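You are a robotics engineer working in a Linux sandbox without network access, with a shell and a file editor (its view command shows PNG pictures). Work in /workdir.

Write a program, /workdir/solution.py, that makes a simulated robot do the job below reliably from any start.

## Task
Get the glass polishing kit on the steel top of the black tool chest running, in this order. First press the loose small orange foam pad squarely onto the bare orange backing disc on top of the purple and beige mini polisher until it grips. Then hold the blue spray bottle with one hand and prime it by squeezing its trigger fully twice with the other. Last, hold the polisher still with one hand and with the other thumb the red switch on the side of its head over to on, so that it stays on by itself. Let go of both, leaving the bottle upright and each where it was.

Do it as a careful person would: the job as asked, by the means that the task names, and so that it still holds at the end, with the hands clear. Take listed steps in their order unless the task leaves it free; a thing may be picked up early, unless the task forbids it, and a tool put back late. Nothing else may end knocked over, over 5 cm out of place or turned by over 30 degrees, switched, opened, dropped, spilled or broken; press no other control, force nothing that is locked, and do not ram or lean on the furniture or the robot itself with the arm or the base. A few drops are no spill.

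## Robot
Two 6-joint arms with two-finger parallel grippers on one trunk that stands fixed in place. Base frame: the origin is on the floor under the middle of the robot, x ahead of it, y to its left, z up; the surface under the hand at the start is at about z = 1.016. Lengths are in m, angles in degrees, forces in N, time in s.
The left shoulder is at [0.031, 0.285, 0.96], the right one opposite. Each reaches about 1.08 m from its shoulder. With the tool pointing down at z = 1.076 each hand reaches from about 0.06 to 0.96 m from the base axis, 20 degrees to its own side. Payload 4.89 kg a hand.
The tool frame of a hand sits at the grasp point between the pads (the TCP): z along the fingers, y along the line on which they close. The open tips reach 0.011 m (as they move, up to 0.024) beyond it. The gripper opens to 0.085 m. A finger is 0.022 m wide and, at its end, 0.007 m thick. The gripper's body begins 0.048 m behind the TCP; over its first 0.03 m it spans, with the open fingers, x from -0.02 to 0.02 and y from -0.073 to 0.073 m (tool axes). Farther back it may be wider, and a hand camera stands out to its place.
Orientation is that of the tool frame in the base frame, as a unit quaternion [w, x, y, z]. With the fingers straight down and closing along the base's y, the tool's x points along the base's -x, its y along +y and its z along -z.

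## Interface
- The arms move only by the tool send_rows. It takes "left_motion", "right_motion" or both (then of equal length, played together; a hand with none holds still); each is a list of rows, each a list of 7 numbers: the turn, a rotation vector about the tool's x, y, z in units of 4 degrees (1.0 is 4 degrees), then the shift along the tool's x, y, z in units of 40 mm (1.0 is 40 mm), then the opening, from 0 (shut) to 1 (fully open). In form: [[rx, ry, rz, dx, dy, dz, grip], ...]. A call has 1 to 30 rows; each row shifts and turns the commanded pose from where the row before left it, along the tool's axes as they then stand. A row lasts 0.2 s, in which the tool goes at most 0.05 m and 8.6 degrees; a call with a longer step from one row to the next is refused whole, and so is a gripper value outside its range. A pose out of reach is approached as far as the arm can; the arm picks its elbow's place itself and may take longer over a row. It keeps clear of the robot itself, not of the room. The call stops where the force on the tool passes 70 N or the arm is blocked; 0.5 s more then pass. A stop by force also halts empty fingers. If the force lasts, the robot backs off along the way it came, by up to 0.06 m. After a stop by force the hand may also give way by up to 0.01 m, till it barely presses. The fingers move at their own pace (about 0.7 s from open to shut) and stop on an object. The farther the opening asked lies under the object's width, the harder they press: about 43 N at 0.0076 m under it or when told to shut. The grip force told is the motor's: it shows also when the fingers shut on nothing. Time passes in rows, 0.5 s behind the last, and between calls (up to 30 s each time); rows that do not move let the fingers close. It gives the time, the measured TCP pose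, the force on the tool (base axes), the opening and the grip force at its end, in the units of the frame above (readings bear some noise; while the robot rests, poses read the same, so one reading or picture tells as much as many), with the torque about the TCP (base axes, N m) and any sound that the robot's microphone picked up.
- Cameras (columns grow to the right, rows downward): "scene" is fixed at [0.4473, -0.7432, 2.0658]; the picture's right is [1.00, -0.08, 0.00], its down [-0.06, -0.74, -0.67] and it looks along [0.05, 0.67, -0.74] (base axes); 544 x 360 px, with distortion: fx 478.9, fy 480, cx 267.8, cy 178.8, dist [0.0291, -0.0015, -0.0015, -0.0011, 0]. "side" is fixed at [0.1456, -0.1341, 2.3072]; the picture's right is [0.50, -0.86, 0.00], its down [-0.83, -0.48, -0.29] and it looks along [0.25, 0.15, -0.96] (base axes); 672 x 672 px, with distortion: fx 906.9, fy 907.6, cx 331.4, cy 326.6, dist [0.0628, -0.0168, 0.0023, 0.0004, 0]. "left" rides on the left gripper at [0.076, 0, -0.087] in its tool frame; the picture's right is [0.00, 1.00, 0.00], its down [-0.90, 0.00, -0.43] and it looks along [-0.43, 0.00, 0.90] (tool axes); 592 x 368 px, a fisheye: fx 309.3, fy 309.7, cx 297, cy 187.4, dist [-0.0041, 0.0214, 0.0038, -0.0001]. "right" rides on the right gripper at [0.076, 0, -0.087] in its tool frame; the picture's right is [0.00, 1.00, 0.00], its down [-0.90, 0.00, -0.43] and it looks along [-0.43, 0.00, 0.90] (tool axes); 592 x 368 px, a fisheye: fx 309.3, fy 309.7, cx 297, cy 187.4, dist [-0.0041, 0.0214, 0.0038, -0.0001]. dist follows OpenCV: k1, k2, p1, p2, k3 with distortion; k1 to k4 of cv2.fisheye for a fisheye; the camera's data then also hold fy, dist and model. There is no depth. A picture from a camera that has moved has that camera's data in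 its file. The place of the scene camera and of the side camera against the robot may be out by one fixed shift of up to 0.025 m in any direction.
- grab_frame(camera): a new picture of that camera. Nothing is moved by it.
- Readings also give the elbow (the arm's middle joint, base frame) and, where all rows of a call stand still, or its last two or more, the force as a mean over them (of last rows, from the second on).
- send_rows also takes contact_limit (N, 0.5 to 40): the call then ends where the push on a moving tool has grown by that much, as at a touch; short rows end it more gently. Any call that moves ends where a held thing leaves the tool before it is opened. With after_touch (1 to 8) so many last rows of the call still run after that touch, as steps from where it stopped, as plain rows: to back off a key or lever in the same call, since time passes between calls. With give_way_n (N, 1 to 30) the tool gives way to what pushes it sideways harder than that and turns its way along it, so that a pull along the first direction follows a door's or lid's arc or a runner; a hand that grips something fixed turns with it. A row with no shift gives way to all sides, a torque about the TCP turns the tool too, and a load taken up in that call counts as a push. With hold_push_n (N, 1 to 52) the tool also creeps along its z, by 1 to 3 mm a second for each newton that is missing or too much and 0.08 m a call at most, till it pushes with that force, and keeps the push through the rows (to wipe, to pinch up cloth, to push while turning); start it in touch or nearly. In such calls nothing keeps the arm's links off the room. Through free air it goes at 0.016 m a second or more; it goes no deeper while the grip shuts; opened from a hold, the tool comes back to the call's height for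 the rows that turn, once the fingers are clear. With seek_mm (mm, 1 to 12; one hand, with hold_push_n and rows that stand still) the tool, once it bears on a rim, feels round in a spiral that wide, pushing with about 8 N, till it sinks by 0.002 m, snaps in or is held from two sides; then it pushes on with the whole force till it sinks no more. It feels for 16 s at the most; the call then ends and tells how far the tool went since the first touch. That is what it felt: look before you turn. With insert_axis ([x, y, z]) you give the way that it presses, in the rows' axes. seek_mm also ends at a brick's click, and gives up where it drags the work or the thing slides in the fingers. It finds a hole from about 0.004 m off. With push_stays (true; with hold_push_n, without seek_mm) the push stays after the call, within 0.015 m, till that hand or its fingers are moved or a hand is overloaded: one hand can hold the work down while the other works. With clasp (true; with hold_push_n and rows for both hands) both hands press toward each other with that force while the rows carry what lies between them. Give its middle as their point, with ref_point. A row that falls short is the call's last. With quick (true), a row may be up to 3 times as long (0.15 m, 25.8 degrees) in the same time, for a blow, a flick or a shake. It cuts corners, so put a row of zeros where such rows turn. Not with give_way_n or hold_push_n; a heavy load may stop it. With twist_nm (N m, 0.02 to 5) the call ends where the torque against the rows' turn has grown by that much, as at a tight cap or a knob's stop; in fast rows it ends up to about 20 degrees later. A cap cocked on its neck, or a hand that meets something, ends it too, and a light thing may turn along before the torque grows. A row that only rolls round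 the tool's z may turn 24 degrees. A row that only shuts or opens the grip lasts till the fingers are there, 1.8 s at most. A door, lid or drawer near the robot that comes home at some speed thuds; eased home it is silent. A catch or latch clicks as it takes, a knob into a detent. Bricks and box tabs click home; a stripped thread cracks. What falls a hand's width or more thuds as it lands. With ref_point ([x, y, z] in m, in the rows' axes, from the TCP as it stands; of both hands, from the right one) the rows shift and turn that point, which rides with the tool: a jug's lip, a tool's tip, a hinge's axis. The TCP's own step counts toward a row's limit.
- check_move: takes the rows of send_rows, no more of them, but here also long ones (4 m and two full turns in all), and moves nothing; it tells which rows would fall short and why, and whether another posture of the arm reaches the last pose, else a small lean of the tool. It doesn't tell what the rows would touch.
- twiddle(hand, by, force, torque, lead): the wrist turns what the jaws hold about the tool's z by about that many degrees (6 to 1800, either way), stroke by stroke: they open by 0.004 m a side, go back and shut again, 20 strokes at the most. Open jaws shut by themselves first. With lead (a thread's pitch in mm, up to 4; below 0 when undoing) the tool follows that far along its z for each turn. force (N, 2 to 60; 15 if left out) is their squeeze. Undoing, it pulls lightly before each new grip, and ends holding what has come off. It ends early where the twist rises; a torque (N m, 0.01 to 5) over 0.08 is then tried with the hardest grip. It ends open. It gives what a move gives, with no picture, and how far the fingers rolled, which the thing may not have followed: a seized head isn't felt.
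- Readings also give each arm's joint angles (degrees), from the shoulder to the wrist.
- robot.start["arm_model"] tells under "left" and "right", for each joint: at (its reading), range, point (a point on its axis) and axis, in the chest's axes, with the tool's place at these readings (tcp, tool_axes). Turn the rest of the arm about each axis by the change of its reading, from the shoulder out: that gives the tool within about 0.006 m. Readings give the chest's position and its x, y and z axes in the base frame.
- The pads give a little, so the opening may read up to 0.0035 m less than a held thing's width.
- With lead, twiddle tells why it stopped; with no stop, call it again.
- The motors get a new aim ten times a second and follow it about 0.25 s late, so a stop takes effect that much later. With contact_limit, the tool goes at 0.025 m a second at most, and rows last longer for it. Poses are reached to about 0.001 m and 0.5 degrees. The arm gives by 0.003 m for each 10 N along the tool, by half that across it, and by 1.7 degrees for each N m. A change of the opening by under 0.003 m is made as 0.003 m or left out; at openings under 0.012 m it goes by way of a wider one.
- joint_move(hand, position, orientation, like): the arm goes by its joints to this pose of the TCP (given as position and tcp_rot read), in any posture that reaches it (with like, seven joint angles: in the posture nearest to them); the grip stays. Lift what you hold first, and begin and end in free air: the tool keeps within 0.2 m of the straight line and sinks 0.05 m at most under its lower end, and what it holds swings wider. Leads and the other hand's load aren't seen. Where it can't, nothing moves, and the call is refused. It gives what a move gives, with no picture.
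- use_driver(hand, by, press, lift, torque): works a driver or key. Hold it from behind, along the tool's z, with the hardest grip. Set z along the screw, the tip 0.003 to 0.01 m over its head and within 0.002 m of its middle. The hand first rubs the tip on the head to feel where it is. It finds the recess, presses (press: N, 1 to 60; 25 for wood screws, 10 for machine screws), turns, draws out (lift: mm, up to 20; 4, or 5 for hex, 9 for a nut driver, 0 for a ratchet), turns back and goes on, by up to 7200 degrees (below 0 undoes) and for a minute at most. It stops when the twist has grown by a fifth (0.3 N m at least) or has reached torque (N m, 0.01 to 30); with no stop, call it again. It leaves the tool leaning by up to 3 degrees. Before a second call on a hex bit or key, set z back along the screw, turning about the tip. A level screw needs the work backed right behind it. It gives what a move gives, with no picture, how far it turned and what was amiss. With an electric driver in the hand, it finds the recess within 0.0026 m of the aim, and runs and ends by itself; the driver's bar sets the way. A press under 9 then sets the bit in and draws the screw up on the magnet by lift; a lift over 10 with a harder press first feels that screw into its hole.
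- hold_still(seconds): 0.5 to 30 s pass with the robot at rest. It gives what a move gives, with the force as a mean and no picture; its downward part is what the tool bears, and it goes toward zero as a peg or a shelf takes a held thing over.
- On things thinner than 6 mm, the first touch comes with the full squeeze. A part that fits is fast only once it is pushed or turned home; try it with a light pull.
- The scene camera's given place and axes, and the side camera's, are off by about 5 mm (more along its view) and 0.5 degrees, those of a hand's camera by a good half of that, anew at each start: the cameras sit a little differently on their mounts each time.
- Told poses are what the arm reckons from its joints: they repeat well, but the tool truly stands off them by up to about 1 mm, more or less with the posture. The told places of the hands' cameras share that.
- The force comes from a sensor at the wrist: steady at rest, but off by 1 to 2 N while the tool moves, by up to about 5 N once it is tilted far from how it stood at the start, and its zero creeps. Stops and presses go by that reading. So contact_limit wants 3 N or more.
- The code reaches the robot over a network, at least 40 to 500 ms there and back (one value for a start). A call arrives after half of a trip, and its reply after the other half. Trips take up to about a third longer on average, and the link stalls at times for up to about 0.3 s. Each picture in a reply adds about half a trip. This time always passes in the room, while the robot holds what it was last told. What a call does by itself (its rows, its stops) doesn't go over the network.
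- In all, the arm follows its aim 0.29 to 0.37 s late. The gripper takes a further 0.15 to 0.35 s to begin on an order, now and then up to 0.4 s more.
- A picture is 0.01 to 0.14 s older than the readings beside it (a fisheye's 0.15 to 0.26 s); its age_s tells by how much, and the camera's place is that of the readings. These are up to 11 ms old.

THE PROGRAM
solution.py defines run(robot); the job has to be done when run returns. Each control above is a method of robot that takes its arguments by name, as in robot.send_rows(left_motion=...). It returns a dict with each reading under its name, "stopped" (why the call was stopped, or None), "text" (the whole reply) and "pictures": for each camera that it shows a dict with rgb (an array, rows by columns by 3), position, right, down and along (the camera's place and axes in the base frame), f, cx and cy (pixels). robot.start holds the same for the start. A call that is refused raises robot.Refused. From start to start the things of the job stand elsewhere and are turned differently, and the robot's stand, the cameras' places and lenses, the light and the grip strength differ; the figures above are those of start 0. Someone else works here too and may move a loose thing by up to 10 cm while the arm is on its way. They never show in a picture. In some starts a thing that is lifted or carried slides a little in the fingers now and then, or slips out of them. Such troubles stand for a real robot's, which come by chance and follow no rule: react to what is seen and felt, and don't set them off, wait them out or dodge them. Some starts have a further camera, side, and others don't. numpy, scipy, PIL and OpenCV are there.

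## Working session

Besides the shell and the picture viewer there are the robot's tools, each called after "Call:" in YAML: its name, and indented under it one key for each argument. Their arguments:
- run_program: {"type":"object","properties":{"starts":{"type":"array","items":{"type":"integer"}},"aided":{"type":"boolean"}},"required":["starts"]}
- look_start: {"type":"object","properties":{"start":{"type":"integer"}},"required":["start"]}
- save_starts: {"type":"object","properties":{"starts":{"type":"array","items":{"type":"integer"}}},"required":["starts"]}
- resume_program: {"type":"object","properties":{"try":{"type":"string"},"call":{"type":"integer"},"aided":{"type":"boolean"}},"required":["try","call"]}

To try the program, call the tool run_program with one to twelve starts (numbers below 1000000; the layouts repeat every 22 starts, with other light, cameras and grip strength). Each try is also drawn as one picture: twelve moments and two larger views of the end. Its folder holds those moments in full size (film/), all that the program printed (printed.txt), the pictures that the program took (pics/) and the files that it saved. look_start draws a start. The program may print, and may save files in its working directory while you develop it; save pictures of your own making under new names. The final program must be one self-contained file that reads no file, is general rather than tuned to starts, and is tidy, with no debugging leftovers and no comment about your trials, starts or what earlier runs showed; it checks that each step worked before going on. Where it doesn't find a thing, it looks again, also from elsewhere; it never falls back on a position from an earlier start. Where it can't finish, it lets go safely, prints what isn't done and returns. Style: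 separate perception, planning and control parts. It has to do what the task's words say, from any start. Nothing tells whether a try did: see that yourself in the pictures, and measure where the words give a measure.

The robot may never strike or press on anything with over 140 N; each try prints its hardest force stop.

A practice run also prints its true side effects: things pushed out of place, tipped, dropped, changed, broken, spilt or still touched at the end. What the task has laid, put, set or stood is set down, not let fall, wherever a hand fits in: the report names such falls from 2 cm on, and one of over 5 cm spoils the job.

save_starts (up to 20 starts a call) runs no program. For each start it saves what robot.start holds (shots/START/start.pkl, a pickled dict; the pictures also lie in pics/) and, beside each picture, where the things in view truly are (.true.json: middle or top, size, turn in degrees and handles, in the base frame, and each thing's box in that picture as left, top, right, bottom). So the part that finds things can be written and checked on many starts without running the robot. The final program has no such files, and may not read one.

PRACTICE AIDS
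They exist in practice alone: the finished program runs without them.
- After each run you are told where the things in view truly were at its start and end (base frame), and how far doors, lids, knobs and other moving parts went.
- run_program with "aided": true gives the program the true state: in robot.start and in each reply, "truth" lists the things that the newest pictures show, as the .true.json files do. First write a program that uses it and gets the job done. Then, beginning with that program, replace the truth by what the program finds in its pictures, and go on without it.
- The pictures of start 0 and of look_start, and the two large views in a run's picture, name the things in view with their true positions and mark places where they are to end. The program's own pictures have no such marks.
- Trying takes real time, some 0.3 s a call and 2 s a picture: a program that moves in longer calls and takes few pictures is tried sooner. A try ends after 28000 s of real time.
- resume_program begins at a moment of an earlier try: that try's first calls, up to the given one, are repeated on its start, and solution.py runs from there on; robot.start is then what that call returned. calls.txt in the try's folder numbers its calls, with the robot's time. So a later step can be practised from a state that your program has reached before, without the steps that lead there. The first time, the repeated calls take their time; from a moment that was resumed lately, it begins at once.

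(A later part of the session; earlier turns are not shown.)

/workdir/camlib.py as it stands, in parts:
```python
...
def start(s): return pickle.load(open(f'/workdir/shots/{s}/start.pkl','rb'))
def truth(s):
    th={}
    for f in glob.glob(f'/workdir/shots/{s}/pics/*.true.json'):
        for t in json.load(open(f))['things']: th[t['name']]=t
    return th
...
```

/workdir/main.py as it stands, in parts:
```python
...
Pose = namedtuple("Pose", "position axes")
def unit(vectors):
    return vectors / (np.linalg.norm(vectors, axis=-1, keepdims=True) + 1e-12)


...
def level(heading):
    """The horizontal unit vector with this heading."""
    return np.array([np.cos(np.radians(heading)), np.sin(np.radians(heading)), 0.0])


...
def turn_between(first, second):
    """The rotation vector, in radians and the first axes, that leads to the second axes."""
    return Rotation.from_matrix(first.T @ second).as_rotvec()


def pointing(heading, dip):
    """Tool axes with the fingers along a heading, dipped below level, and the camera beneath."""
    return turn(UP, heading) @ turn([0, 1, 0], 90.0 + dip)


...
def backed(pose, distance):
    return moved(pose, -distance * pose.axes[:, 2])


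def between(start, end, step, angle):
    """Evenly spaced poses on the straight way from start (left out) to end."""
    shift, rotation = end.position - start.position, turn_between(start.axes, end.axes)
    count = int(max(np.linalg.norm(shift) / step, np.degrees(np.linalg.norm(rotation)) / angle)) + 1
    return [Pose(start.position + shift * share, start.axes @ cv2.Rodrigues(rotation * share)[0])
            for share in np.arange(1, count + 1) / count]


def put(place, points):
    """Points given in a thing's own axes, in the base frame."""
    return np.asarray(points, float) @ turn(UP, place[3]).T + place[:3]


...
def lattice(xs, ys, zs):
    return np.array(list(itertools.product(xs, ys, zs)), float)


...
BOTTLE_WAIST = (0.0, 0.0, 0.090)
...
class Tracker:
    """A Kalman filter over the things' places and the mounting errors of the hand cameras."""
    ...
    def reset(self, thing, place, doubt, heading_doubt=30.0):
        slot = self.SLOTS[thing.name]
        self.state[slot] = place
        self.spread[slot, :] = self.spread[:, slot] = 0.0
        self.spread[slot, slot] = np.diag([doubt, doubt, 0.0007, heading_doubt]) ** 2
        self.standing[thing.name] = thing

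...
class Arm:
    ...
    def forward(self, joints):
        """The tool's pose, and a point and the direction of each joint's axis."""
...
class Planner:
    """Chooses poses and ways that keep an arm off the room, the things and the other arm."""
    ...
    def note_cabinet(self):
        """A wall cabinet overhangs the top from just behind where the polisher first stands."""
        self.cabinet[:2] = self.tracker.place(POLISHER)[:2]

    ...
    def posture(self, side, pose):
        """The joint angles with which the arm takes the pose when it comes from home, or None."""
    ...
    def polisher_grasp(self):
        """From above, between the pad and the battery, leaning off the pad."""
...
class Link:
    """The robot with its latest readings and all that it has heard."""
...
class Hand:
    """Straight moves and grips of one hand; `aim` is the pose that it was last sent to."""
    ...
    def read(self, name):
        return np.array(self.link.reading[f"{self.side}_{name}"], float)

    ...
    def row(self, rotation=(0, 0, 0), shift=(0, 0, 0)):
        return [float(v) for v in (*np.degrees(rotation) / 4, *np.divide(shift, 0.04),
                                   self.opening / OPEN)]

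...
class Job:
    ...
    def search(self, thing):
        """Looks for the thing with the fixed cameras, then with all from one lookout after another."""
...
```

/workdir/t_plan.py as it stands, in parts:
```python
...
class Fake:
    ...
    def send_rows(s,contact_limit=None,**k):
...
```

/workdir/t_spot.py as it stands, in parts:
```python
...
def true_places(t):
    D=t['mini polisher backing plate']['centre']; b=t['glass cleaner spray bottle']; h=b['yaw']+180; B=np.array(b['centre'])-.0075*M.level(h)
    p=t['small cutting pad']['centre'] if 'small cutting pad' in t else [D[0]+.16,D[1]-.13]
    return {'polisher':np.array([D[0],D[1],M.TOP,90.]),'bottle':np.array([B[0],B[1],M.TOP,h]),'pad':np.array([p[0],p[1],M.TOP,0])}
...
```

```bash
cd /workdir && grep -n "switch_on" -A1 runs/010_start1005/log.txt | grep -v "^--" | cut -c1-220; grep "squeeze\|thumb" runs/010_start2010/log.txt | cut -c1-220; tail -6 runs/010_start126/calls.txt; ls runs/010_start126 runs/010_start126/pics
```

```text
77:#73 t134.8 switch_on>hold>close_in>reach>go left n23  p[ 0.6981 -0.0162  1.1687] f[-0.9  0.6 -1.1] w0.0851 g0.1  
78-   SEE #74 left polisher/3 seen[ 0.7062 -0.1197  1.0139 90.1675] shown[1. 1. 0.] -> [ 0.6986 -0.1199  1.0159 89.9611] sd[0.6 0.6 0.6 0.5] cam[ 6.8  0.6 -2.3]
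79:#75 t136.9 switch_on>hold>reach>go left n3  p[ 0.6991 -0.0169  1.1647] f[-1.2  0.  -0.4] w0.0851 g0.1  
80:#76 t142.6 switch_on>hold left n24 {'contact_limit': 5.0} p[ 0.6983 -0.0368  1.0661] f[-0.6 -0.1 -0.3] w0.0851 g0.1  
81:#77 t144.3 switch_on>hold left n1  p[ 0.6999 -0.0362  1.0669] f[-0.4 -1.2 10.2] w0.0612 g28.8  
82:#78 t147.5 switch_on>aim_at>reach>go right n10  p[ 0.6066 -0.1353  1.0924] f[0.5 0.1 0.5] w0.0851 g0.1  
83-   SEE #79 right polisher/1 seen[ 0.6953 -0.1204  1.0151 88.1283] shown[1.] -> [ 0.6979 -0.1194  1.0158 89.2894] sd[1.4 1.3 0.6 1.5] cam[-0.4  1.7  1. ]
84:#80 t149.8 switch_on>thumb_switch right n1  p[ 0.6072 -0.1357  1.0925] f[ 1.1  0.3 -0.6] w0.0000 g25.6  
85:#81 t152.3 switch_on>thumb_switch>reach>go right n3  p[ 0.6191 -0.1282  1.0585] f[0.7 0.4 0.4] w0.0000 g25.2  
86:#82 t154.8 switch_on>thumb_switch right n8 {'contact_limit': 10.0} p[ 0.6287 -0.1278  1.0597] f[0.8 0.6 0.2] w0.0000 g25.7  
87:#83 t156.3 switch_on>thumb_switch right n3 {'contact_limit': 10.0} p[ 0.6304 -0.1278  1.0592] f[ 1.3  0.4 -0.2] w0.0000 g26.2  
88:#84 t157.6 switch_on>thumb_switch right n3 {'contact_limit': 10.0} p[ 0.6316 -0.1278  1.0598] f[0.4 0.3 0.4] w0.0000 g25.8 stopped in row 3 (left hand): the arm was blocked (forearm on something outside); the commande
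89:#85 t159.3 switch_on>thumb_switch right n4  p[ 0.6172 -0.1276  1.0597] f[0.9 0.5 0.1] w0.0000 g25.9  
90:#86 t160.8 switch_on>reach>go right n3  p[ 0.6073 -0.1355  1.0928] f[ 1.9  0.1 -0.1] w0.0000 g25.8  
91:#87 t162.9 switch_on right n1  p[ 0.6076 -0.1358  1.0933] f[ 1.4  0.3 -0.3] w0.0851 g0.1  
92:#88 t164.4 switch_on>aim_at>reach>go right n3  p[ 0.6067 -0.1342  1.0926] f[1.2 0.1 0. ] w0.0851 g0.0  
93-   SEE #89 right polisher/1 seen[ 0.6951 -0.1216  1.0176 88.5804] shown[1.] -> [ 0.6985 -0.1198  1.0162 89.4532] sd[1.3 1.2 0.6 1.4] cam[-0.3  1.5  1.1]
94:#90 t166.6 switch_on>thumb_switch right n1  p[ 0.6062 -0.1338  1.0927] f[0.7 0.4 0.1] w0.0000 g25.6  
95:#91 t168.1 switch_on>thumb_switch>reach>go right n3  p[ 0.6191 -0.1292  1.0601] f[ 0.7 -0.1  0.4] w0.0000 g25.3  
96:#92 t170.6 switch_on>thumb_switch right n8 {'contact_limit': 10.0} p[ 0.6293 -0.1284  1.0607] f[ 0.4  0.7 -0.1] w0.0000 g25.5  
97:#93 t172.1 switch_on>thumb_switch right n3 {'contact_limit': 10.0} p[ 0.6307 -0.1284  1.0607] f[ 0.5  0.7 -0.1] w0.0000 g25.9  
98:#94 t173.5 switch_on>thumb_switch right n3 {'contact_limit': 10.0} p[ 0.6322 -0.1286  1.0604] f[-0.6  1.5 -0.2] w0.0000 g26.1  
99:#95 t175.0 switch_on>thumb_switch right n3 {'contact_limit': 10.0} p[ 0.6333 -0.1292  1.0606] f[-1.1 -0.2 -0.5] w0.0000 g26.1  
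100:#96 t176.5 switch_on>thumb_switch right n3 {'contact_limit': 10.0} p[ 0.6346 -0.1294  1.0607] f[-1.1  0.  -0.3] w0.0000 g25.6  ['click']
101:#97 t178.1 switch_on>thumb_switch right n4  p[ 0.6171 -0.1285  1.0606] f[1.4 0.4 0.3] w0.0000 g25.7  
102:#98 t179.6 switch_on>reach>go right n3  p[ 0.6065 -0.1343  1.0929] f[ 0.7  0.2 -0.4] w0.0000 g25.8  
103:#99 t181.7 switch_on right n1  p[ 0.6067 -0.1342  1.0929] f[1.2 0.8 0.1] w0.0847 g0.0  
104-   LAMP True [ 0.6967 -0.1199  1.0155 89.4532]
105:#101 t184.0 switch_on>release left n1  p[ 0.6992 -0.0367  1.0691] f[-0.5 -0.2 -0.2] w0.0851 g0.0  
106:#102 t186.4 switch_on>release left n8  p[ 0.6969 -0.0145  1.1797] f[-0.7 -0.7 -0.7] w0.0851 g0.1  
107:#103 t187.9 switch_on>release left n3  p[ 0.6986 -0.0164  1.1698] f[-0.1 -0.7  0.1] w0.0851 g0.0  
108-   LAMP True [ 0.6967 -0.1199  1.0155 89.4532]
#49 t78.2 prime_bottle>squeeze_trigger right n11 {'contact_limit': 26.0} p[0.5271 0.127  1.1822] f[-2.1 -8.7  3.7] w0.0000 g30.2  ['click']
#50 t79.4 prime_bottle>squeeze_trigger right n3 {'contact_limit': 26.0} p[0.5275 0.1286 1.1823] f[ -3.3 -10.7   3.6] w0.0000 g29.6  
#51 t80.7 prime_bottle>squeeze_trigger right n3 {'contact_limit': 26.0} p[0.528  0.1302 1.1828] f[ -4.2 -13.5   4.2] w0.0000 g30.4  
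#52 t82.6 prime_bottle>squeeze_trigger right n6  p[0.5208 0.0972 1.1827] f[-0.7  1.1  4.2] w0.0000 g26.4  
#53 t85.5 prime_bottle>squeeze_trigger right n11 {'contact_limit': 26.0} p[0.5271 0.1281 1.182 ] f[-2.2 -8.3  4. ] w0.0000 g29.3  ['click']
#54 t86.8 prime_bottle>squeeze_trigger right n3 {'contact_limit': 26.0} p[0.5278 0.1294 1.1824] f[ -2.9 -11.4   4. ] w0.0000 g30.3  
#55 t88.1 prime_bottle>squeeze_trigger right n3 {'contact_limit': 26.0} p[0.528  0.1307 1.1829] f[ -4.8 -14.3   3.7] w0.0000 g30.2  
#56 t90.0 prime_bottle>squeeze_trigger right n6  p[0.521  0.0977 1.1822] f[-1.1  1.3  4. ] w0.0000 g27.2  
#70 t119.4 switch_on>thumb_switch right n1  p[ 0.5575 -0.1352  1.0929] f[0.3 0.6 1.4] w0.0000 g32.3  
#71 t120.9 switch_on>thumb_switch>reach>go right n3  p[ 0.5686 -0.1288  1.0598] f[1.  0.1 1.4] w0.0000 g31.6  
#72 t123.2 switch_on>thumb_switch right n8 {'contact_limit': 10.0} p[ 0.5783 -0.129   1.0604] f[0.7 0.2 1.3] w0.0000 g32.0  
#73 t124.5 switch_on>thumb_switch right n3 {'contact_limit': 10.0} p[ 0.5801 -0.1283  1.0606] f[1.1 0.6 1.4] w0.0000 g32.0  
#74 t125.8 switch_on>thumb_switch right n3 {'contact_limit': 10.0} p[ 0.581  -0.1286  1.0599] f[0.  0.  1.6] w0.0000 g32.8  
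#75 t127.1 switch_on>thumb_switch right n3 {'contact_limit': 10.0} p[ 0.5825 -0.129   1.0602] f[0.6 0.  1.4] w0.0000 g32.7  ['click, click']
#76 t128.5 switch_on>thumb_switch right n4  p[ 0.5672 -0.1289  1.0601] f[1.2 0.1 1.2] w0.0000 g32.4  
34 68.8 s send_rows
35 69.1 s grab_frame
36 71.5 s send_rows
37 72.9 s send_rows
38 74.6 s send_rows
39 77.7 s send_rows
runs/010_start126:
calls.txt
film
film.png
log.txt
pics
printed.txt
solution.py

runs/010_start126/pics:
000_left.json
000_left.png
000_right.json
000_right.png
000_scene.json
000_scene.png
000_side.json
000_side.png
005_left.json
005_left.png
009_right.json
009_right.png
012_right.json
012_right.png
014_right.json
014_right.png
017_right.json
017_right.png
025_right.json
025_right.png
033_right.json
033_right.png
040_right.json
040_right.png
045_left.json
045_left.png
```

```bash
cd /workdir && cp solution.py /tmp/solution_keep.py && cat main.py > solution.py && cat >> solution.py <<'EOF'

def run(robot):
    np.set_printoptions(precision=3, suppress=True, linewidth=200)
    print(robot.start["text"][:900])
    job = Job.__new__(Job); link = Link(robot); hand = Hand(link, "left")
    print("aim", hand.aim.position, hand.aim.axes[:, 2], hand.read("joint angles"))
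    place = np.array([0.4703, 0.2868, 1.016, 233.86])
    goal = backed(Pose(put(place, BOTTLE_WAIST), pointing(place[3] + 90, 30)), 0.084)
    print("goal", goal.position, goal.axes[:, 2])
    rows = []; aim = hand.aim
    for pose in between(aim, goal, 0.01, 2.0):
        rows.append(hand.row(turn_between(aim.axes, pose.axes), aim.axes.T @ (pose.position - aim.position))); aim = pose
    print(robot.check_move(left_motion=rows)["text"])
    r = robot.send_rows(left_motion=rows); print(r["text"][:1200])
EOF
echo ok
```

```text
ok
```

Call:
resume_program:
  try: "runs/010_start126"
  call: 36

```text
start 126: the program ran to its end; ended at 74 s after 2 calls; force stops 0; side effects: none; picture: runs/011_start126/film.png
truly, at the start (base frame, m): mini polisher backing plate middle [0.6, -0.02, 1.108], turned to 0.0 degrees (shut 0.0, open 360.0); glass cleaner spray bottle middle [0.468, 0.28, 1.128], turned 55.0 degrees; spray trigger middle [0.448, 0.252, 1.192], turned to -0.0 degrees (shut 0.0, open 18.0); mini polisher middle [0.6, 0.08, 1.058], turned -90.0 degrees; mini polisher switch middle [0.559, -0.02, 1.046], turned to -7.0 degrees (shut -7.0, open 7.0); pack charge button middle [0.588, 0.201, 1.12], slid to -0.0 (shut 0.0, open 0.003); battery pack two middle [0.6, 0.171, 1.088], turned -90.0 degrees; chest key middle [0.47, -0.209, 1.02], turned -90.0 degrees; mini polisher speed dial middle [0.6, 0.241, 1.038], turned to 0.0 degrees (shut 0.0, open 135.0); chest lock knob middle [0.379, 0.015, 0.947], turned to 0.0 degrees (shut 0.0, open 90.0)
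truly, at the end (base frame, m): mini polisher backing plate middle [0.6, -0.02, 1.108], turned to -0.0 degrees (shut 0.0, open 360.0); glass cleaner spray bottle middle [0.468, 0.28, 1.128], turned 55.0 degrees; spray trigger middle [0.448, 0.252, 1.192], turned to -0.0 degrees (shut 0.0, open 18.0); mini polisher middle [0.6, 0.08, 1.058], turned -90.0 degrees; mini polisher switch middle [0.559, -0.02, 1.046], turned to -7.0 degrees (shut -7.0, open 7.0); pack charge button middle [0.588, 0.201, 1.12], slid to -0.0 (shut 0.0, open 0.003); mini polisher speed dial middle [0.6, 0.241, 1.038], turned to 0.0 degrees (shut 0.0, open 135.0); battery pack two middle [0.6, 0.171, 1.088], turned -90.0 degrees; chest key middle [0.47, -0.209, 1.02], turned -90.0 degrees; chest lock knob middle [0.379, 0.015, 0.947], turned to 0.0 degrees (shut 0.0, open 90.0); small cutting pad middle [0.6, -0.02, 1.125], turned -90.0 degrees
truly, parts that move: mini polisher backing plate turns from 0 (shut) to 360 (open) degrees: 0 at the start, 0 to 0 on the way, -0 at the end; spray trigger turns from 0 (shut) to 18 (open) degrees: -0 at the start, -0 to -0 on the way, -0 at the end; mini polisher switch turns from -7 (shut) to 7 (open) degrees: -7 at the start, -7 to -7 on the way, -7 at the end; pack charge button slides from 0 (shut) to 3 (open) mm: -0 at the start, -0 to -0 on the way, -0 at the end; mini polisher speed dial turns from 0 (shut) to 135 (open) degrees: 0 at the start, 0 to 0 on the way, 0 at the end; chest lock knob turns from 0 (shut) to 90 (open) degrees: 0 at the start, 0 to 0 on the way, 0 at the end; tablet power key slides from 0 (shut) to 3 (open) mm: -0 at the start, -0 to -0 on the way, -0 at the end; wide top chest drawer slides from 0 (shut) to 464 (open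) mm: 0 at the start, 0 to 0 on the way, 0 at the end
time_s: 71.5
left_position: [0.413, 0.3248, 1.193]
left_tcp_rot: [0.389, 0.253, 0.877, -0.121]
left_force: [-1.5, -0.6, -0.9]
left_torque: [-0.05, -0.28, 0.18]
left_width: 0.0853
left_finger_force: 0.1
left_joint angles: [-42.5, -49.9, 0.0, 125.9, 91.2, 43.8, -68.2]
left_elbow: [-0.175, 0.1951, 1.2339]
left hand out of reach, approached as far as the arm can: row 5 (row 5: the arm would meet the robot's body; short by 0.02 m and 6.0 degrees)
right_position: [0.3604, -0.2806, 1.3064]
right_tcp_rot: [0.0, 0.001, 1.0, -0.003]
right_force: [0.3, 0.0, 0.2]
right_torque: [0.0, 0.05, -0.01]
right_width: 0.0853
right_finger_force: 0.1
right_joint angles: [1.2, -19.4, 0.0, 80.8, 61.5, 90.3, 1.4]
right_elbow: [-0.0811, -0.4158, 1.3611]
left joints allow a turn about the tool's z of: [100.0, -240.0]
chest position: [-0.0001, 0.0002, 0.96]
chest axes: [[1.0, 0.0, 0.0], [0.0, 1.0, 0.0], [0.0, 0.0, 1.
aim [0.413 0.325 1.193] [ 0.622 -0.409 -0.668] [-42.5 -49.9   0.  125.9  91.2  43.8 -68.2]
goal [0.412 0.33  1.148] [ 0.699 -0.511 -0.5  ]
left hand would fall short: row 1, 2, 3, 4, 5, 6, 7 (row 1: the arm would meet the robot's body; short by 0.006 m and 2.0 degrees; no clear posture reaches the last pose from here; it does with the tool turned by [-6.0, 4.0, -13.0] degrees about the base axes)
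time_s: 73.4
left_position: [0.413, 0.3248, 1.193]
left_tcp_rot: [0.393, 0.254, 0.876, -0.121]
left_force: [-1.9, -0.6, -1.1]
left_torque: [-0.07, -0.32, 0.21]
left_width: 0.0853
left_finger_force: 0.0
left_joint angles: [-42.9, -50.2, 0.0, 126.1, 91.1, 43.4, -68.6]
left_elbow: [-0.1748, 0.193, 1.2321]
left hand out of reach, approached as far as the arm can: row 1 (row 1: the arm would meet the robot's body; short by 0.006 m and 2.0 degrees)
right_position: [0.3604, -0.2805, 1.3064]
right_tcp_rot: [0.0, 0.002, 1.0, -0.003]
right_force: [0.4, 0.1, 0.3]
right_torque: [0.0, 0.06, -0.01]
right_width: 0.0853
right_finger_force: 0.0
right_joint angles: [1.2, -19.4, 0.0, 80.8, 61.5, 90.3, 1.4]
right_elbow: [-0.0811, -0.4158, 1.3611]
left joints allow a turn about the tool's z of: [100.0, -240.0]
chest position: [-0.0001, 0.0002, 0.96]
chest axes: [[1.0, 0.0, 0.0], [0.0, 1.0, 0.0], [0.0, 0.0, 1.0]]
```

```bash
cd /workdir && grep -l "blocked" runs/*/log.txt runs/*/printed.txt; grep -h "blocked" runs/*/log.txt | cut -c1-400; ls runs/010_start1005/film; grep "prime_bottle\|bottle/" runs/010_start1005/log.txt | cut -c1-200 | head -30; cat mont.py
```

```text
runs/010_start1005/log.txt
#84 t157.6 switch_on>thumb_switch right n3 {'contact_limit': 10.0} p[ 0.6316 -0.1278  1.0598] f[0.4 0.3 0.4] w0.0000 g25.8 stopped in row 3 (left hand): the arm was blocked (forearm on something outside); the commanded pose is now the measured one 
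00_0s.png
01_20s.png
02_33s.png
03_50s.png
04_64s.png
05_84s.png
06_96s.png
07_114s.png
08_129s.png
09_152s.png
10_171s.png
11_195s.png
   SEE #3 left bottle/2 seen[  0.5848   0.224    1.0139 251.1873] shown[0.99 1.  ] -> [  0.583    0.2242   1.016  251.1917] sd[3.7 3.2 0.7 1. ] cam[-0.5  0.2 -1.8]
   SEE #5 left bottle/2 seen[  0.5851   0.2238   1.0139 251.5033] shown[0.97 0.84] -> [  0.5833   0.2241   1.016  251.3513] sd[3.6 3.1 0.7 0.7] cam[-0.5  0.3 -2.1]
#45 t77.4 prime_bottle>reach>go right n11  p[ 0.3608 -0.2804  1.3083] f[0.1 0.3 0. ] w0.0851 g0.1  
#46 t78.9 prime_bottle>reach>go right n3  p[ 0.3599 -0.2806  1.3062] f[0.  0.3 0.7] w0.0851 g0.1  
#47 t81.1 prime_bottle>hold>close_in>reach>go left n7  p[0.5287 0.2487 1.2959] f[-1.1  0.  -0.6] w0.0851 g0.1  
   SEE #48 left bottle/2 seen[  0.5852   0.2239   1.0141 251.3481] shown[0.99 0.88] -> [  0.5834   0.2241   1.016  251.3499] sd[3.5 3.1 0.7 0.6] cam[-0.5  0.3 -2.2]
#49 t84.1 prime_bottle>hold>close_in>reach>go left n8  p[0.5142 0.2469 1.1484] f[-2.6 -0.2  0.5] w0.0851 g0.1  
   SEE #50 left bottle/2 seen[  0.5862   0.2239   1.0148 253.4436] shown[0.85 0.85] -> [  0.5842   0.2239   1.016  251.7099] sd[1.7 2.7 0.7 0.5] cam[-0.4  0.9 -2.1]
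#51 t86.0 prime_bottle>hold>reach>go left n3  p[0.5191 0.245  1.1455] f[-2.8  0.   0.7] w0.0851 g0.1  
#52 t90.5 prime_bottle>hold left n18 {'contact_limit': 5.0} p[0.5809 0.2254 1.1081] f[-2.5  0.2  0.5] w0.0851 g0.0  
#53 t92.0 prime_bottle>hold left n1  p[0.5808 0.2246 1.1085] f[-2.1  0.4  2.2] w0.0695 g28.0  
#54 t95.7 prime_bottle>aim_at>reach>go right n14  p[0.5404 0.0918 1.2458] f[ 1.5  0.2 -2. ] w0.0851 g0.1  
   SEE #55 right bottle/2 seen[  0.5834   0.2202   1.0152 248.0945] shown[0.9 1. ] -> [  0.5842   0.2229   1.0159 248.5867] sd[1.  1.6 0.6 0.7] cam[0.  1.1 0.7]
#56 t97.7 prime_bottle>reach>go right n4  p[0.5446 0.1237 1.1836] f[ 2.2  0.6 -1.8] w0.0851 g0.1  
#57 t100.0 prime_bottle right n1  p[0.5446 0.1236 1.1836] f[ 2.2  0.7 -1.6] w0.0000 g25.8  
#58 t101.5 prime_bottle right n3  p[0.5506 0.1377 1.1836] f[ 1.9  0.1 -1.9] w0.0000 g25.8  
#59 t104.6 prime_bottle>squeeze_trigger right n11 {'contact_limit': 26.0} p[0.5623 0.1668 1.1825] f[-1.9 -8.7 -2.5] w0.0000 g22.2  ['click']
#60 t106.1 prime_bottle>squeeze_trigger right n3 {'contact_limit': 26.0} p[0.5633 0.1687 1.183 ] f[ -4.  -11.5  -2.4] w0.0000 g21.8  
#61 t107.6 prime_bottle>squeeze_trigger right n3 {'contact_limit': 26.0} p[0.5639 0.1701 1.1836] f[ -4.6 -13.5  -2.8] w0.0000 g22.1  
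#62 t109.7 prime_bottle>squeeze_trigger right n6  p[0.5507 0.1386 1.1831] f[ 2.   0.3 -2.2] w0.0000 g25.4  
#63 t112.7 prime_bottle>squeeze_trigger right n11 {'contact_limit': 26.0} p[0.5626 0.1676 1.182 ] f[-1.7 -8.8 -1.9] w0.0000 g22.2  ['click']
#64 t114.2 prime_bottle>squeeze_trigger right n3 {'contact_limit': 26.0} p[0.5637 0.1692 1.1823] f[ -3.6 -11.6  -2. ] w0.0000 g21.6  
#65 t115.7 prime_bottle>squeeze_trigger right n3 {'contact_limit': 26.0} p[0.564  0.1705 1.1828] f[ -4.1 -13.9  -1.9] w0.0000 g22.2  
#66 t117.8 prime_bottle>squeeze_trigger right n6  p[0.5505 0.1385 1.1819] f[ 1.8  0.4 -2. ] w0.0000 g26.1  
#67 t119.2 prime_bottle right n3  p[0.54   0.1107 1.1823] f[ 1.6  0.7 -2. ] w0.0000 g25.6  
#68 t121.1 prime_bottle right n1  p[0.54   0.1107 1.1823] f[ 1.6  0.4 -1.7] w0.0851 g0.1  
#69 t124.8 prime_bottle>reach>go right n14  p[ 0.36   -0.2793  1.3061] f[-0.1  0.3  0.2] w0.0851 g0.1  
#70 t126.3 prime_bottle>release left n1  p[0.5809 0.2248 1.1079] f[-2.1  0.1  0.5] w0.0851 g0.1  
#71 t128.6 prime_bottle>release left n7  p[0.5153 0.2468 1.1477] f[-2.3  0.3  0.4] w0.0851 g0.1  
   SEE #72 left bottle/2 seen[  0.5859   0.2179   1.0151 248.9609] shown[0.86 0.85] -> [  0.5839   0.2219   1.016  248.6764] sd[1.  1.4 0.5 0.7] cam[ 2.9  0.8 -2.5]
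import pickle, numpy as np, cv2
for cam in ['scene','side','left','right']:
    ims=[]
    for s in range(22):
        d=pickle.load(open(f'shots/{s}/start.pkl','rb'))
        p=d['pictures'][cam]
        im=p['rgb'][:,:,::-1].copy()
        if cam in('scene','side'): print(s,cam,im.shape,p['position'],p['along'],p['f'])
        h,w=im.shape[:2]
        W,H=(480,320) if cam!='side' else (400,400)
        sc=min(W/w,H/h)
        im=cv2.resize(im,None,fx=sc,fy=sc,interpolation=cv2.INTER_AREA)
        c=np.zeros((H,W,3),np.uint8); c[:im.shape[0],:im.shape[1]]=im[:H,:W]
        cv2.putText(c,str(s),(5,20),0,0.7,(0,255,0),2)
        ims.append(c)
    ims+= [np.zeros_like(ims[0])]*2
    for k in range(2):
        cv2.imwrite(f'v/m_{cam}{k}.jpg',np.vstack([np.hstack(ims[k*12+r*4:k*12+r*4+4]) for r in range(3)]))
```

View /workdir/runs/010_start1005/film.png

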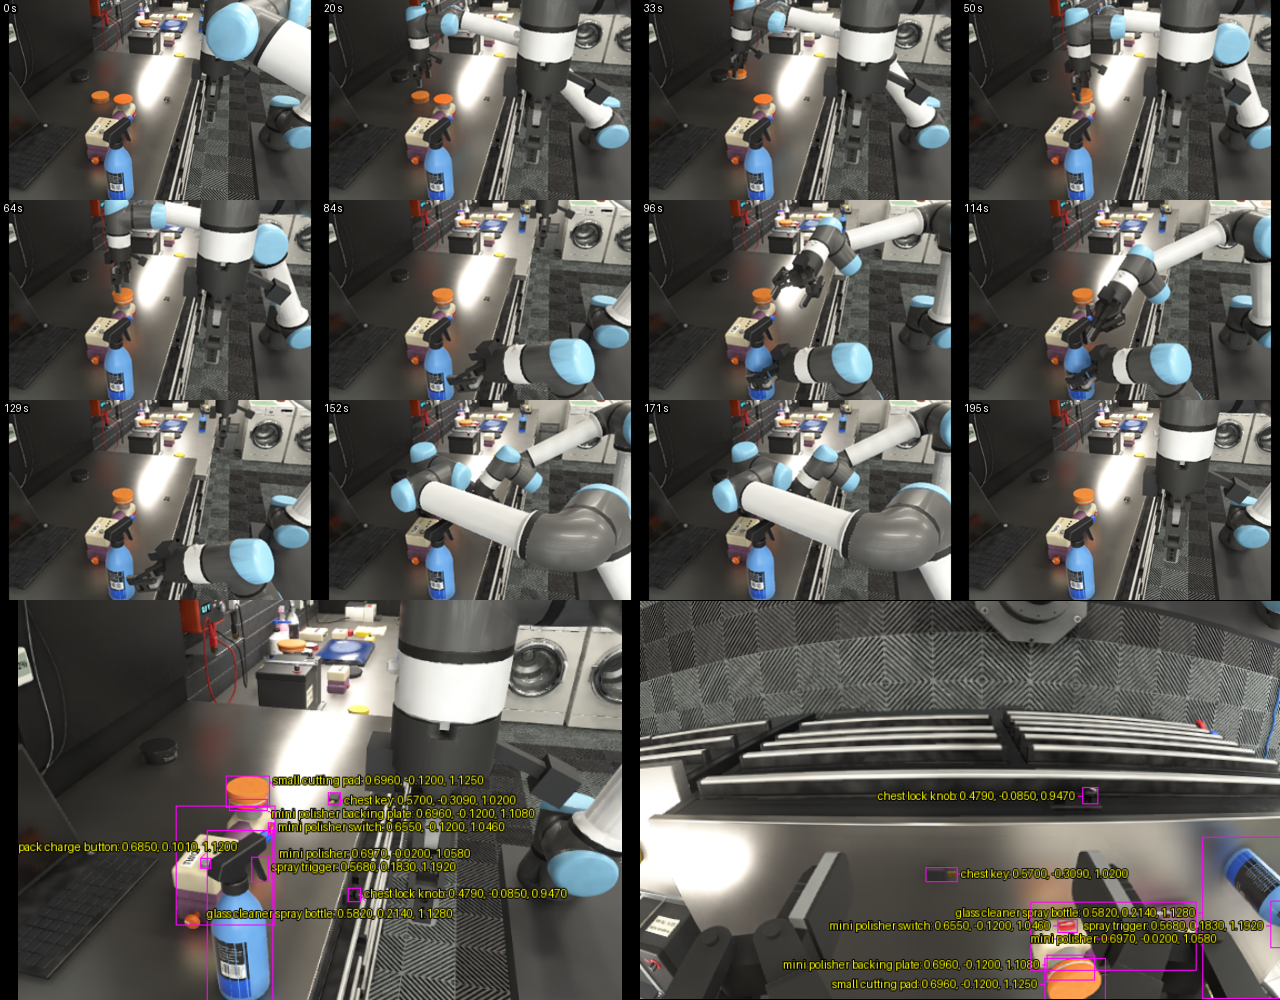

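```bash
cd /workdir && for d in runs/00[789]_* runs/010_*; do f=$d/log.txt; [ -f $f ] || f=$d/printed.txt; s=${d##*start}; echo "$((s%22)) ${d#runs/} $(grep -E "switch_on>hold left n[0-9]+ \{" $f | grep -o "p\[.*\] w" | head -1)"; done | sort -n; python t_plan.py 15 | cut -c1-170; for i in 0 1 2 3; do grep -E "^[0-9]|'left', 'polisher" /tmp/plan$i.txt | paste - - | awk '{$2=$3=$4=$5=$6="";print}' | cut -c1-170; done | sort -n
```

```text
0 007_start0 p[0.5998 0.0141 1.0564] f[ 0.4 -0.4 -0.3] w
1 008_start1 p[0.7003 0.0134 1.0556] f[0.2 0.2 0.4] w
2 008_start2 p[0.6506 0.0641 1.0555] f[-0.1 -0.5  0.6] w
3 007_start3 p[ 0.6499 -0.0348  1.0556] f[-0.2  0.4  0.2] w
3 009_start113 p[ 0.6511 -0.035   1.0566] f[-0.8 -0.1  0.5] w
3 010_start12345 p[ 0.6527 -0.0365  1.0563] f[0.4 0.7 0.3] w
3 010_start54321 p[ 0.6493 -0.0357  1.0569] f[-0.1 -0.4  0. ] w
4 008_start4 p[0.6004 0.0145 1.0558] f[ 0.1 -0.6  0.1] w
5 009_start115 p[0.5998 0.0122 1.0566] f[0.1 0.3 0.3] w
6 008_start6 p[0.6986 0.0631 1.0556] f[-0.2  0.2  0.3] w
6 010_start6012 p[0.7003 0.064  1.0565] f[ 0.3 -0.5  0.1] w
6 010_start8080 p[0.7028 0.0641 1.0577] f[-0.3  0.8  0.3] w
7 009_start117 p[ 0.6486 -0.0361  1.0569] f[-0.1  0.1  0.6] w
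7 010_start3021 p[ 0.6499 -0.0377  1.057 ] f[1.  0.1 0. ] w
8 007_start8 p[ 0.6491 -0.0353  1.0617] f[-0.7  0.   0.1] w
8 010_start2010 p[ 0.6486 -0.0364  1.062 ] f[-0.5 -0.3 -0.4] w
9 008_start9 p[0.6509 0.0149 1.0553] f[-0.7  0.5  0.4] w
10 009_start120 p[ 0.6492 -0.0357  1.0574] f[ 0.5 -0.3  0. ] w
11 009_start121 p[0.5997 0.015  1.0562] f[-1.   0.  -0.5] w
11 010_start7777 p[0.6001 0.0148 1.0566] f[ 0.2 -0.6  1.7] w
11 010_start9119 p[0.6009 0.0161 1.0549] f[ 0.9 -0.2  0.4] w
12 009_start122 p[ 0.6495 -0.0362  1.0564] f[ 0.  -0.3  0.2] w
12 010_start4038 p[ 0.6492 -0.037   1.057 ] f[-0.4  0.1 -0.7] w
13 008_start13 p[0.7008 0.0126 1.0562] f[-0.5 -0.1  0.7] w
13 009_start101 p[0.7026 0.0144 1.0563] f[0.3 0.9 1. ] w
13 010_start5007 p[0.7008 0.013  1.0557] f[-0.3  0.7  0.3] w
14 009_start102 p[0.6992 0.0149 1.0562] f[0.1 0.  1. ] w
15 008_start15 p[ 0.6981 -0.0374  1.0655] f[-0.1  0.2  0. ] w
15 010_start1005 p[ 0.6983 -0.0368  1.0661] f[-0.6 -0.1 -0.3] w
16 009_start126 
16 010_start126 
17 009_start127 p[0.6496 0.0108 1.0555] f[ 0.3 -0.1  0.5] w
18 008_start18 p[0.6993 0.0138 1.0553] f[-0.4  0.8 -0.4] w
19 009_start129 p[0.651  0.0152 1.0562] f[1.  0.1 0.2] w
21 009_start131 p[0.6016 0.0146 1.0561] f[ 0.1  0.9 -0.2] w
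15 ok sim 118 cpu 2 bottle [ -0.114   0.348   0.    252.   ]
     ('right', 'polisher', 0.085) az   0 dip 90 x(-1.00 0.00 -0.00) 
     ('right', 'pad', 0.085) az   0 dip 78 x(-0.98 0.00 -0.21) top 11
     ('left', 'bottle', 0.085) az -18 dip 30 x(-0.48 0.15 -0.87) bott 6 bott 17
     ('right', 'bottle', 0.0) az  72 dip 30 x(-0.15 -0.48 -0.87) 
     ('left', 'polisher', 0.085) az -90 dip 80 x(-0.00 -0.98 0.17) poli 11 poli 11 bott 6
     ('right', 'polisher', 0.0) az  15 dip 55 x(-0.79 -0.21 -0.57) 
        ('left', 1, 9, 'bottle', 54, 54, 0.0, array([0.532, 0.253, 1.296]))
        ('left', 1, 8, 'bottle', 61, 61, 0.0, array([0.36 , 0.33 , 1.326]))
        ('right', 1, 12, 'polisher', 42, 42, 0.0, array([ 0.7  , -0.12 ,  1.168]))
        ('right', 1, 11, 'polisher', 43, 43, 0.0, array([ 0.7  , -0.12 ,  1.168]))
        ('right', 1, 8, 'polisher', 25, 43, 0.0, array([ 0.843, -0.25 ,  1.113]))
        ('right', 1, 3, 'pad', 18, 18, 0.0, array([ 0.853, -0.25 ,  1.067]))
        ('right', 1, 2, 'pad', 15, 15, 0.0, array([ 0.853, -0.25 ,  1.064]))
        ('right', 1, 5, 'top', -6, -6, 0.0, array([ 0.858, -0.25 ,  1.155]))
        ('right', 1, 5, 'cabinet', 38, 38, 0.0, array([ 0.783, -0.191,  1.155]))
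        ('right', 2, 7, 'polisher', 10, 10, 0.0, array([ 0.698, -0.12 ,  1.155]))
        ('right', 1, 3, 'polisher', 41, 41, 0.0, array([ 0.7  , -0.12 ,  1.168]))
        ('right', 1, 15, 'polisher', 23, 23, 0.0, array([ 0.36 , -0.28 ,  1.306]))
        ('left', 1, 8, 'bottle', 61, 61, 0.0, array([0.532, 0.253, 1.296]))
        ('left', 1, 7, 'bottle', 39, 39, 0.0, array([0.517, 0.251, 1.148]))
        ('left', 1, 2, 'bottle', 36, 36, 0.0, array([0.521, 0.249, 1.146]))
        ('right', 1, 16, 'bottle', 68, 68, 0.0, array([0.544, 0.097, 1.246]))
        ('right', 1, 4, 'arm', 44, 44, 0.0, array([0.553, 0.127, 1.183]))
        ('right', 1, 17, 'arm', 57, 57, 0.0, array([ 0.36 , -0.28 ,  1.306]))
        ('left', 2, 22, 'bottle', 27, 39, 0.2, array([ 0.7  , -0.016,  1.169]))
        ('left', 1, 2, 'polisher', 48, 48, 0.0, array([ 0.7  , -0.017,  1.164]))
        ('right', 1, 13, 'polisher', 36, 36, 0.0, array([ 0.609, -0.136,  1.093]))
        ('right', 1, 3, 'polisher', 20, 20, 0.0, array([ 0.621, -0.13 ,  1.06 ]))
        ('right', 1, 3, 'top', 21, 21, 0.0, array([ 0.609, -0.136,  1.093]))
        ('right', 1, 13, 'polisher', 36, 36, 0.0, array([ 0.36 , -0.28 ,  1.306]))
        ('left', 1, 18, 'bottle', 25, 88, 0.0, array([0.36 , 0.33 , 1.326]))
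0      bottle [ -0.126 0.325 0. 215. ] ('left', 'polisher', 0.085) az -90 dip 80 x(-0.00 -0.98 0.17) poli 11 poli 11 bott 19
1      bottle [ 0.035 0.438 0. 272. ] ('left', 'polisher', 0.085) az -90 dip 80 x(-0.00 -0.98 0.17) poli 11 poli 11
2      bottle [ -0.1 0.307 0. 285. ] ('left', 'polisher', 0.085) az-128 dip 77 x(0.02 -0.98 0.17) poli 10 poli 9
3      bottle [ -0.14 0.282 0. 230. ] ('left', 'polisher', 0.085) az -90 dip 80 x(-0.00 -0.98 0.17) poli 11 poli 11 bott 12
4      bottle [ -0.17 0.242 0. 287. ] ('left', 'polisher', 0.085) az -90 dip 80 x(-0.00 -0.98 0.17) poli 11 poli 11
5      bottle [ -0.126 0.277 0. 227. ] ('left', 'polisher', 0.085) az -90 dip 80 x(-0.00 -0.98 0.17) poli 11 poli 11 bott 13
6      bottle [ -0.104 0.239 0. 245. ] ('left', 'polisher', 0.085) az-128 dip 77 x(0.02 -0.98 0.17) poli 10 poli 9
7      bottle [ -0.061 0.391 0. 269. ] ('left', 'polisher', 0.085) az -90 dip 80 x(-0.00 -0.98 0.17) poli 11 poli 11 bott 14
8      bottle [ -0.112 0.306 0. 260. ] ('left', 'polisher', 0.085) az -90 dip 80 x(-0.00 -0.98 0.17) poli 11 poli 11 bott 11
9      bottle [ -0.039 0.432 0. 269. ] ('left', 'polisher', 0.085) az -90 dip 80 x(-0.00 -0.98 0.17) poli 11 poli 11
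10      bottle [ -0.133 0.342 0. 237. ] ('left', 'polisher', 0.085) az -90 dip 80 x(-0.00 -0.98 0.17) poli 11 poli 11 bott 15
11      bottle [ -0.171 0.305 0. 273. ] ('left', 'polisher', 0.085) az -90 dip 80 x(-0.00 -0.98 0.17) poli 11 poli 11
12      bottle [ -0.03 0.435 0. 256. ] ('left', 'polisher', 0.085) az -90 dip 80 x(-0.00 -0.98 0.17) poli 11 poli 11
13      bottle [ -0.101 0.205 0. 282. ] ('left', 'polisher', 0.085) az -90 dip 85 x(-0.00 -1.00 0.09) poli 17 poli 5 bott 11
14      bottle [ -0.093 0.207 0. 280. ] ('left', 'polisher', 0.085) az -90 dip 85 x(-0.00 -1.00 0.09) poli 17 poli 5 bott 11
15      bottle [ -0.114 0.348 0. 252. ] ('left', 'polisher', 0.085) az -90 dip 80 x(-0.00 -0.98 0.17) poli 11 poli 11 bott 6
16      bottle [ -0.128 0.306 0. 235. ] ('left', 'polisher', 0.085) az -90 dip 80 x(-0.00 -0.98 0.17) poli 11 poli 11 bott 19
17      bottle [ -0.061 0.346 0. 258. ] ('left', 'polisher', 0.085) az-128 dip 77 x(0.02 -0.98 0.17) poli 10 poli 9 bott 19
18      bottle [ -0.05 0.36 0. 279. ] ('left', 'polisher', 0.085) az -90 dip 85 x(-0.00 -1.00 0.09) poli 17 poli 5 bott 14
19      bottle [ -0.134 0.338 0. 262. ] ('left', 'polisher', 0.085) az -90 dip 80 x(-0.00 -0.98 0.17) poli 11 poli 11 bott 15
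20      bottle [ -0.131 0.264 0. 228. ] ('left', 'polisher', 0.085) az -90 dip 80 x(-0.00 -0.98 0.17) poli 11 poli 11 bott 13
21      bottle [ 0.028 0.401 0. 284. ] ('left', 'polisher', 0.085) az -90 dip 80 x(-0.00 -0.98 0.17) poli 11 poli 11
```

```bash
cd /workdir && cat > t_fore.py <<'EOF'
import main as M, camlib as C, numpy as np, glob, re, os
from t_spot import true_places
np.set_printoptions(precision=3,suppress=True,linewidth=200)
rows=[]
for run in sorted(glob.glob('runs/00[789]_*')+glob.glob('runs/010_*')):
    f=run+'/log.txt' if os.path.exists(run+'/log.txt') else run+'/printed.txt'
    L=open(f).read().split('\n'); s=int(run.split('start')[-1])%22; T=true_places(C.truth(s)); d=C.start(s)
    k=[i for i,l in enumerate(L) if re.search(r'switch_on>hold left n\d+ \{',l)]
    if not k: continue
    P=lambda l:np.array(re.search(r' p\[([^\]]*)\]',l)[1].split(),float)
    tcp=P(L[k[0]]); tr=M.Tracker(); pl=M.Planner(d,tr)
    for th in (M.POLISHER_WITH_PAD,M.BOTTLE): tr.reset(th,T[th.name],.001,1)
    pl.note_cabinet(); g=pl.polisher_grasp(); q=pl.posture('left',M.Pose(tcp,g.axes)); arm=pl.arms['left']
    tool,pts,dirs=arm.forward(q); elbow,fore=pts[2],pts[3]
    head=M.put(T['bottle'],M.lattice(np.linspace(-.0335,.0665,21),(-.011,0,.011),(.224,)))
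    t=np.clip((head-elbow)@(fore-elbow)/np.sum((fore-elbow)**2),0,1); dist=np.linalg.norm(head-elbow-t[:,None]*(fore-elbow),axis=1); j=dist.argmin()
    r=head[j]-elbow-t[j]*(fore-elbow)
    rows.append((s,run[5:],'dz %.1f'%(1e3*(tcp[2]-1.056)),'dist %.1f t %.2f'%(1e3*dist[j],t[j]),'aside %.1f'%(1e3*r@M.unit(pts[4]-pts[3])),'x on head %.3f'%((head[j]-T['bottle'][:3])@M.level(T['bottle'][3])),q.round(0)))
for r in sorted(rows,key=lambda r:r[3]): print(*r)
print(pts, dirs)
EOF
python t_fore.py
```

```text
21 009_start131 dz 0.1 dist 104.7 t 1.00 aside -77.4 x on head 0.067 [ 22.  21.  79. 104.  81. 112.]
1 008_start1 dz -0.4 dist 131.2 t 1.00 aside -114.0 x on head 0.066 [ 19.  33.  61.  97.  81. 109.]
3 007_start3 dz -0.4 dist 55.4 t 0.83 aside 14.3 x on head -0.034 [ 24.  31.  65. 100.  81. 115.]
3 010_start12345 dz 0.3 dist 55.9 t 0.82 aside 14.0 x on head -0.034 [ 24.  31.  64.  99.  81. 115.]
3 009_start113 dz 0.6 dist 56.3 t 0.83 aside 14.6 x on head -0.034 [ 24.  31.  64. 100.  81. 115.]
3 010_start54321 dz 0.9 dist 56.3 t 0.83 aside 13.5 x on head -0.034 [ 24.  31.  65. 100.  81. 115.]
5 009_start115 dz 0.6 dist 57.0 t 0.89 aside 5.4 x on head -0.033 [ 22.  21.  79. 104.  81. 113.]
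15 008_start15 dz 9.5 dist 57.2 t 0.81 aside 0.1 x on head 0.036 [ 23.  37.  53.  94.  81. 113.]
10 009_start120 dz 1.4 dist 57.7 t 0.76 aside -2.2 x on head 0.011 [ 24.  31.  65. 100.  81. 115.]
15 010_start1005 dz 10.1 dist 57.7 t 0.81 aside 0.5 x on head 0.036 [ 23.  37.  53.  94.  81. 113.]
7 009_start117 dz 0.9 dist 58.0 t 0.89 aside -24.9 x on head 0.067 [ 24.  31.  65. 100.  81. 115.]
8 007_start8 dz 5.7 dist 58.2 t 0.85 aside 2.9 x on head -0.003 [ 24.  31.  64.  99.  81. 115.]
8 010_start2010 dz 6.0 dist 58.4 t 0.84 aside 2.0 x on head -0.003 [ 24.  31.  64.  99.  81. 115.]
7 010_start3021 dz 1.0 dist 58.4 t 0.88 aside -25.6 x on head 0.067 [ 24.  31.  64.  99.  81. 115.]
19 009_start129 dz 0.2 dist 58.9 t 0.80 aside -0.4 x on head 0.026 [ 20.  27.  71. 101.  81. 111.]
17 009_start127 dz -0.5 dist 61.6 t 0.89 aside -1.8 x on head 0.051 [ 20.  31.  63.  90.  78. 110.]
0 007_start0 dz 0.4 dist 62.0 t 0.82 aside -7.1 x on head -0.004 [ 22.  21.  79. 104.  81. 112.]
18 008_start18 dz -0.7 dist 62.2 t 0.97 aside -31.2 x on head 0.067 [ 21.  35.  58.  94.  85. 111.]
14 009_start102 dz 0.2 dist 63.1 t 0.93 aside 30.3 x on head -0.034 [ 21.  35.  57.  94.  85. 111.]
6 008_start6 dz -0.4 dist 64.7 t 0.84 aside 16.6 x on head -0.033 [ 15.  34.  58.  86.  78. 105.]
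13 010_start5007 dz -0.3 dist 64.8 t 0.90 aside 34.0 x on head -0.033 [ 21.  35.  57.  94.  85. 111.]
13 008_start13 dz 0.2 dist 65.0 t 0.90 aside 33.7 x on head -0.033 [ 21.  35.  57.  94.  85. 111.]
2 008_start2 dz -0.5 dist 65.4 t 0.87 aside 1.6 x on head 0.022 [ 16.  27.  68.  90.  78. 106.]
6 010_start6012 dz 0.5 dist 65.6 t 0.83 aside 17.6 x on head -0.033 [ 15.  34.  57.  86.  78. 105.]
13 009_start101 dz 0.3 dist 66.1 t 0.90 aside 35.6 x on head -0.033 [ 21.  35.  57.  94.  85. 111.]
6 010_start8080 dz 1.7 dist 66.5 t 0.83 aside 18.1 x on head -0.033 [ 15.  35.  56.  86.  78. 105.]
11 010_start9119 dz -1.1 dist 68.4 t 0.71 aside 5.3 x on head -0.018 [ 22.  21.  79. 104.  81. 112.]
11 009_start121 dz 0.2 dist 69.2 t 0.71 aside 4.4 x on head -0.018 [ 22.  21.  79. 104.  81. 112.]
11 010_start7777 dz 0.6 dist 69.5 t 0.71 aside 4.4 x on head -0.018 [ 22.  21.  79. 104.  81. 112.]
4 008_start4 dz -0.2 dist 84.2 t 0.73 aside 50.9 x on head -0.034 [ 22.  21.  79. 104.  81. 112.]
12 009_start122 dz 0.4 dist 91.7 t 0.87 aside -75.3 x on head 0.067 [ 24.  31.  65. 100.  81. 115.]
12 010_start4038 dz 1.0 dist 92.6 t 0.87 aside -75.9 x on head 0.067 [ 24.  31.  64. 100.  81. 115.]
9 008_start9 dz -0.7 dist 94.4 t 0.93 aside -79.2 x on head 0.067 [ 20.  27.  71. 101.  81. 111.]
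[[0.06  0.42  0.96 ]
 [0.008 0.292 0.96 ]
 [0.198 0.357 1.357]
 [0.556 0.213 1.287]
 [0.508 0.095 1.287]
 [0.601 0.041 1.195]] [[ 0.     0.    -1.   ]
 [ 0.373  0.928  0.   ]
 [ 0.373  0.928  0.   ]
 [-0.373 -0.928 -0.   ]
 [ 0.926 -0.372  0.066]
 [-0.     0.174  0.985]]
```

```bash
cd /workdir && python -c "
import cv2,numpy as np
a=cv2.imread('runs/010_start1005/film/09_152s.png'); b=cv2.imread('runs/010_start2010/film/'+sorted(__import__('os').listdir('runs/010_start2010/film'))[10]); print(a.shape)
c=cv2.imread('start0/pics/000_scene.png'); c=cv2.resize(c,(a.shape[1],a.shape[0]))
cv2.imwrite('v/a.jpg',np.hstack([a,b,c]))"
```

```text
(400, 640, 3)
```

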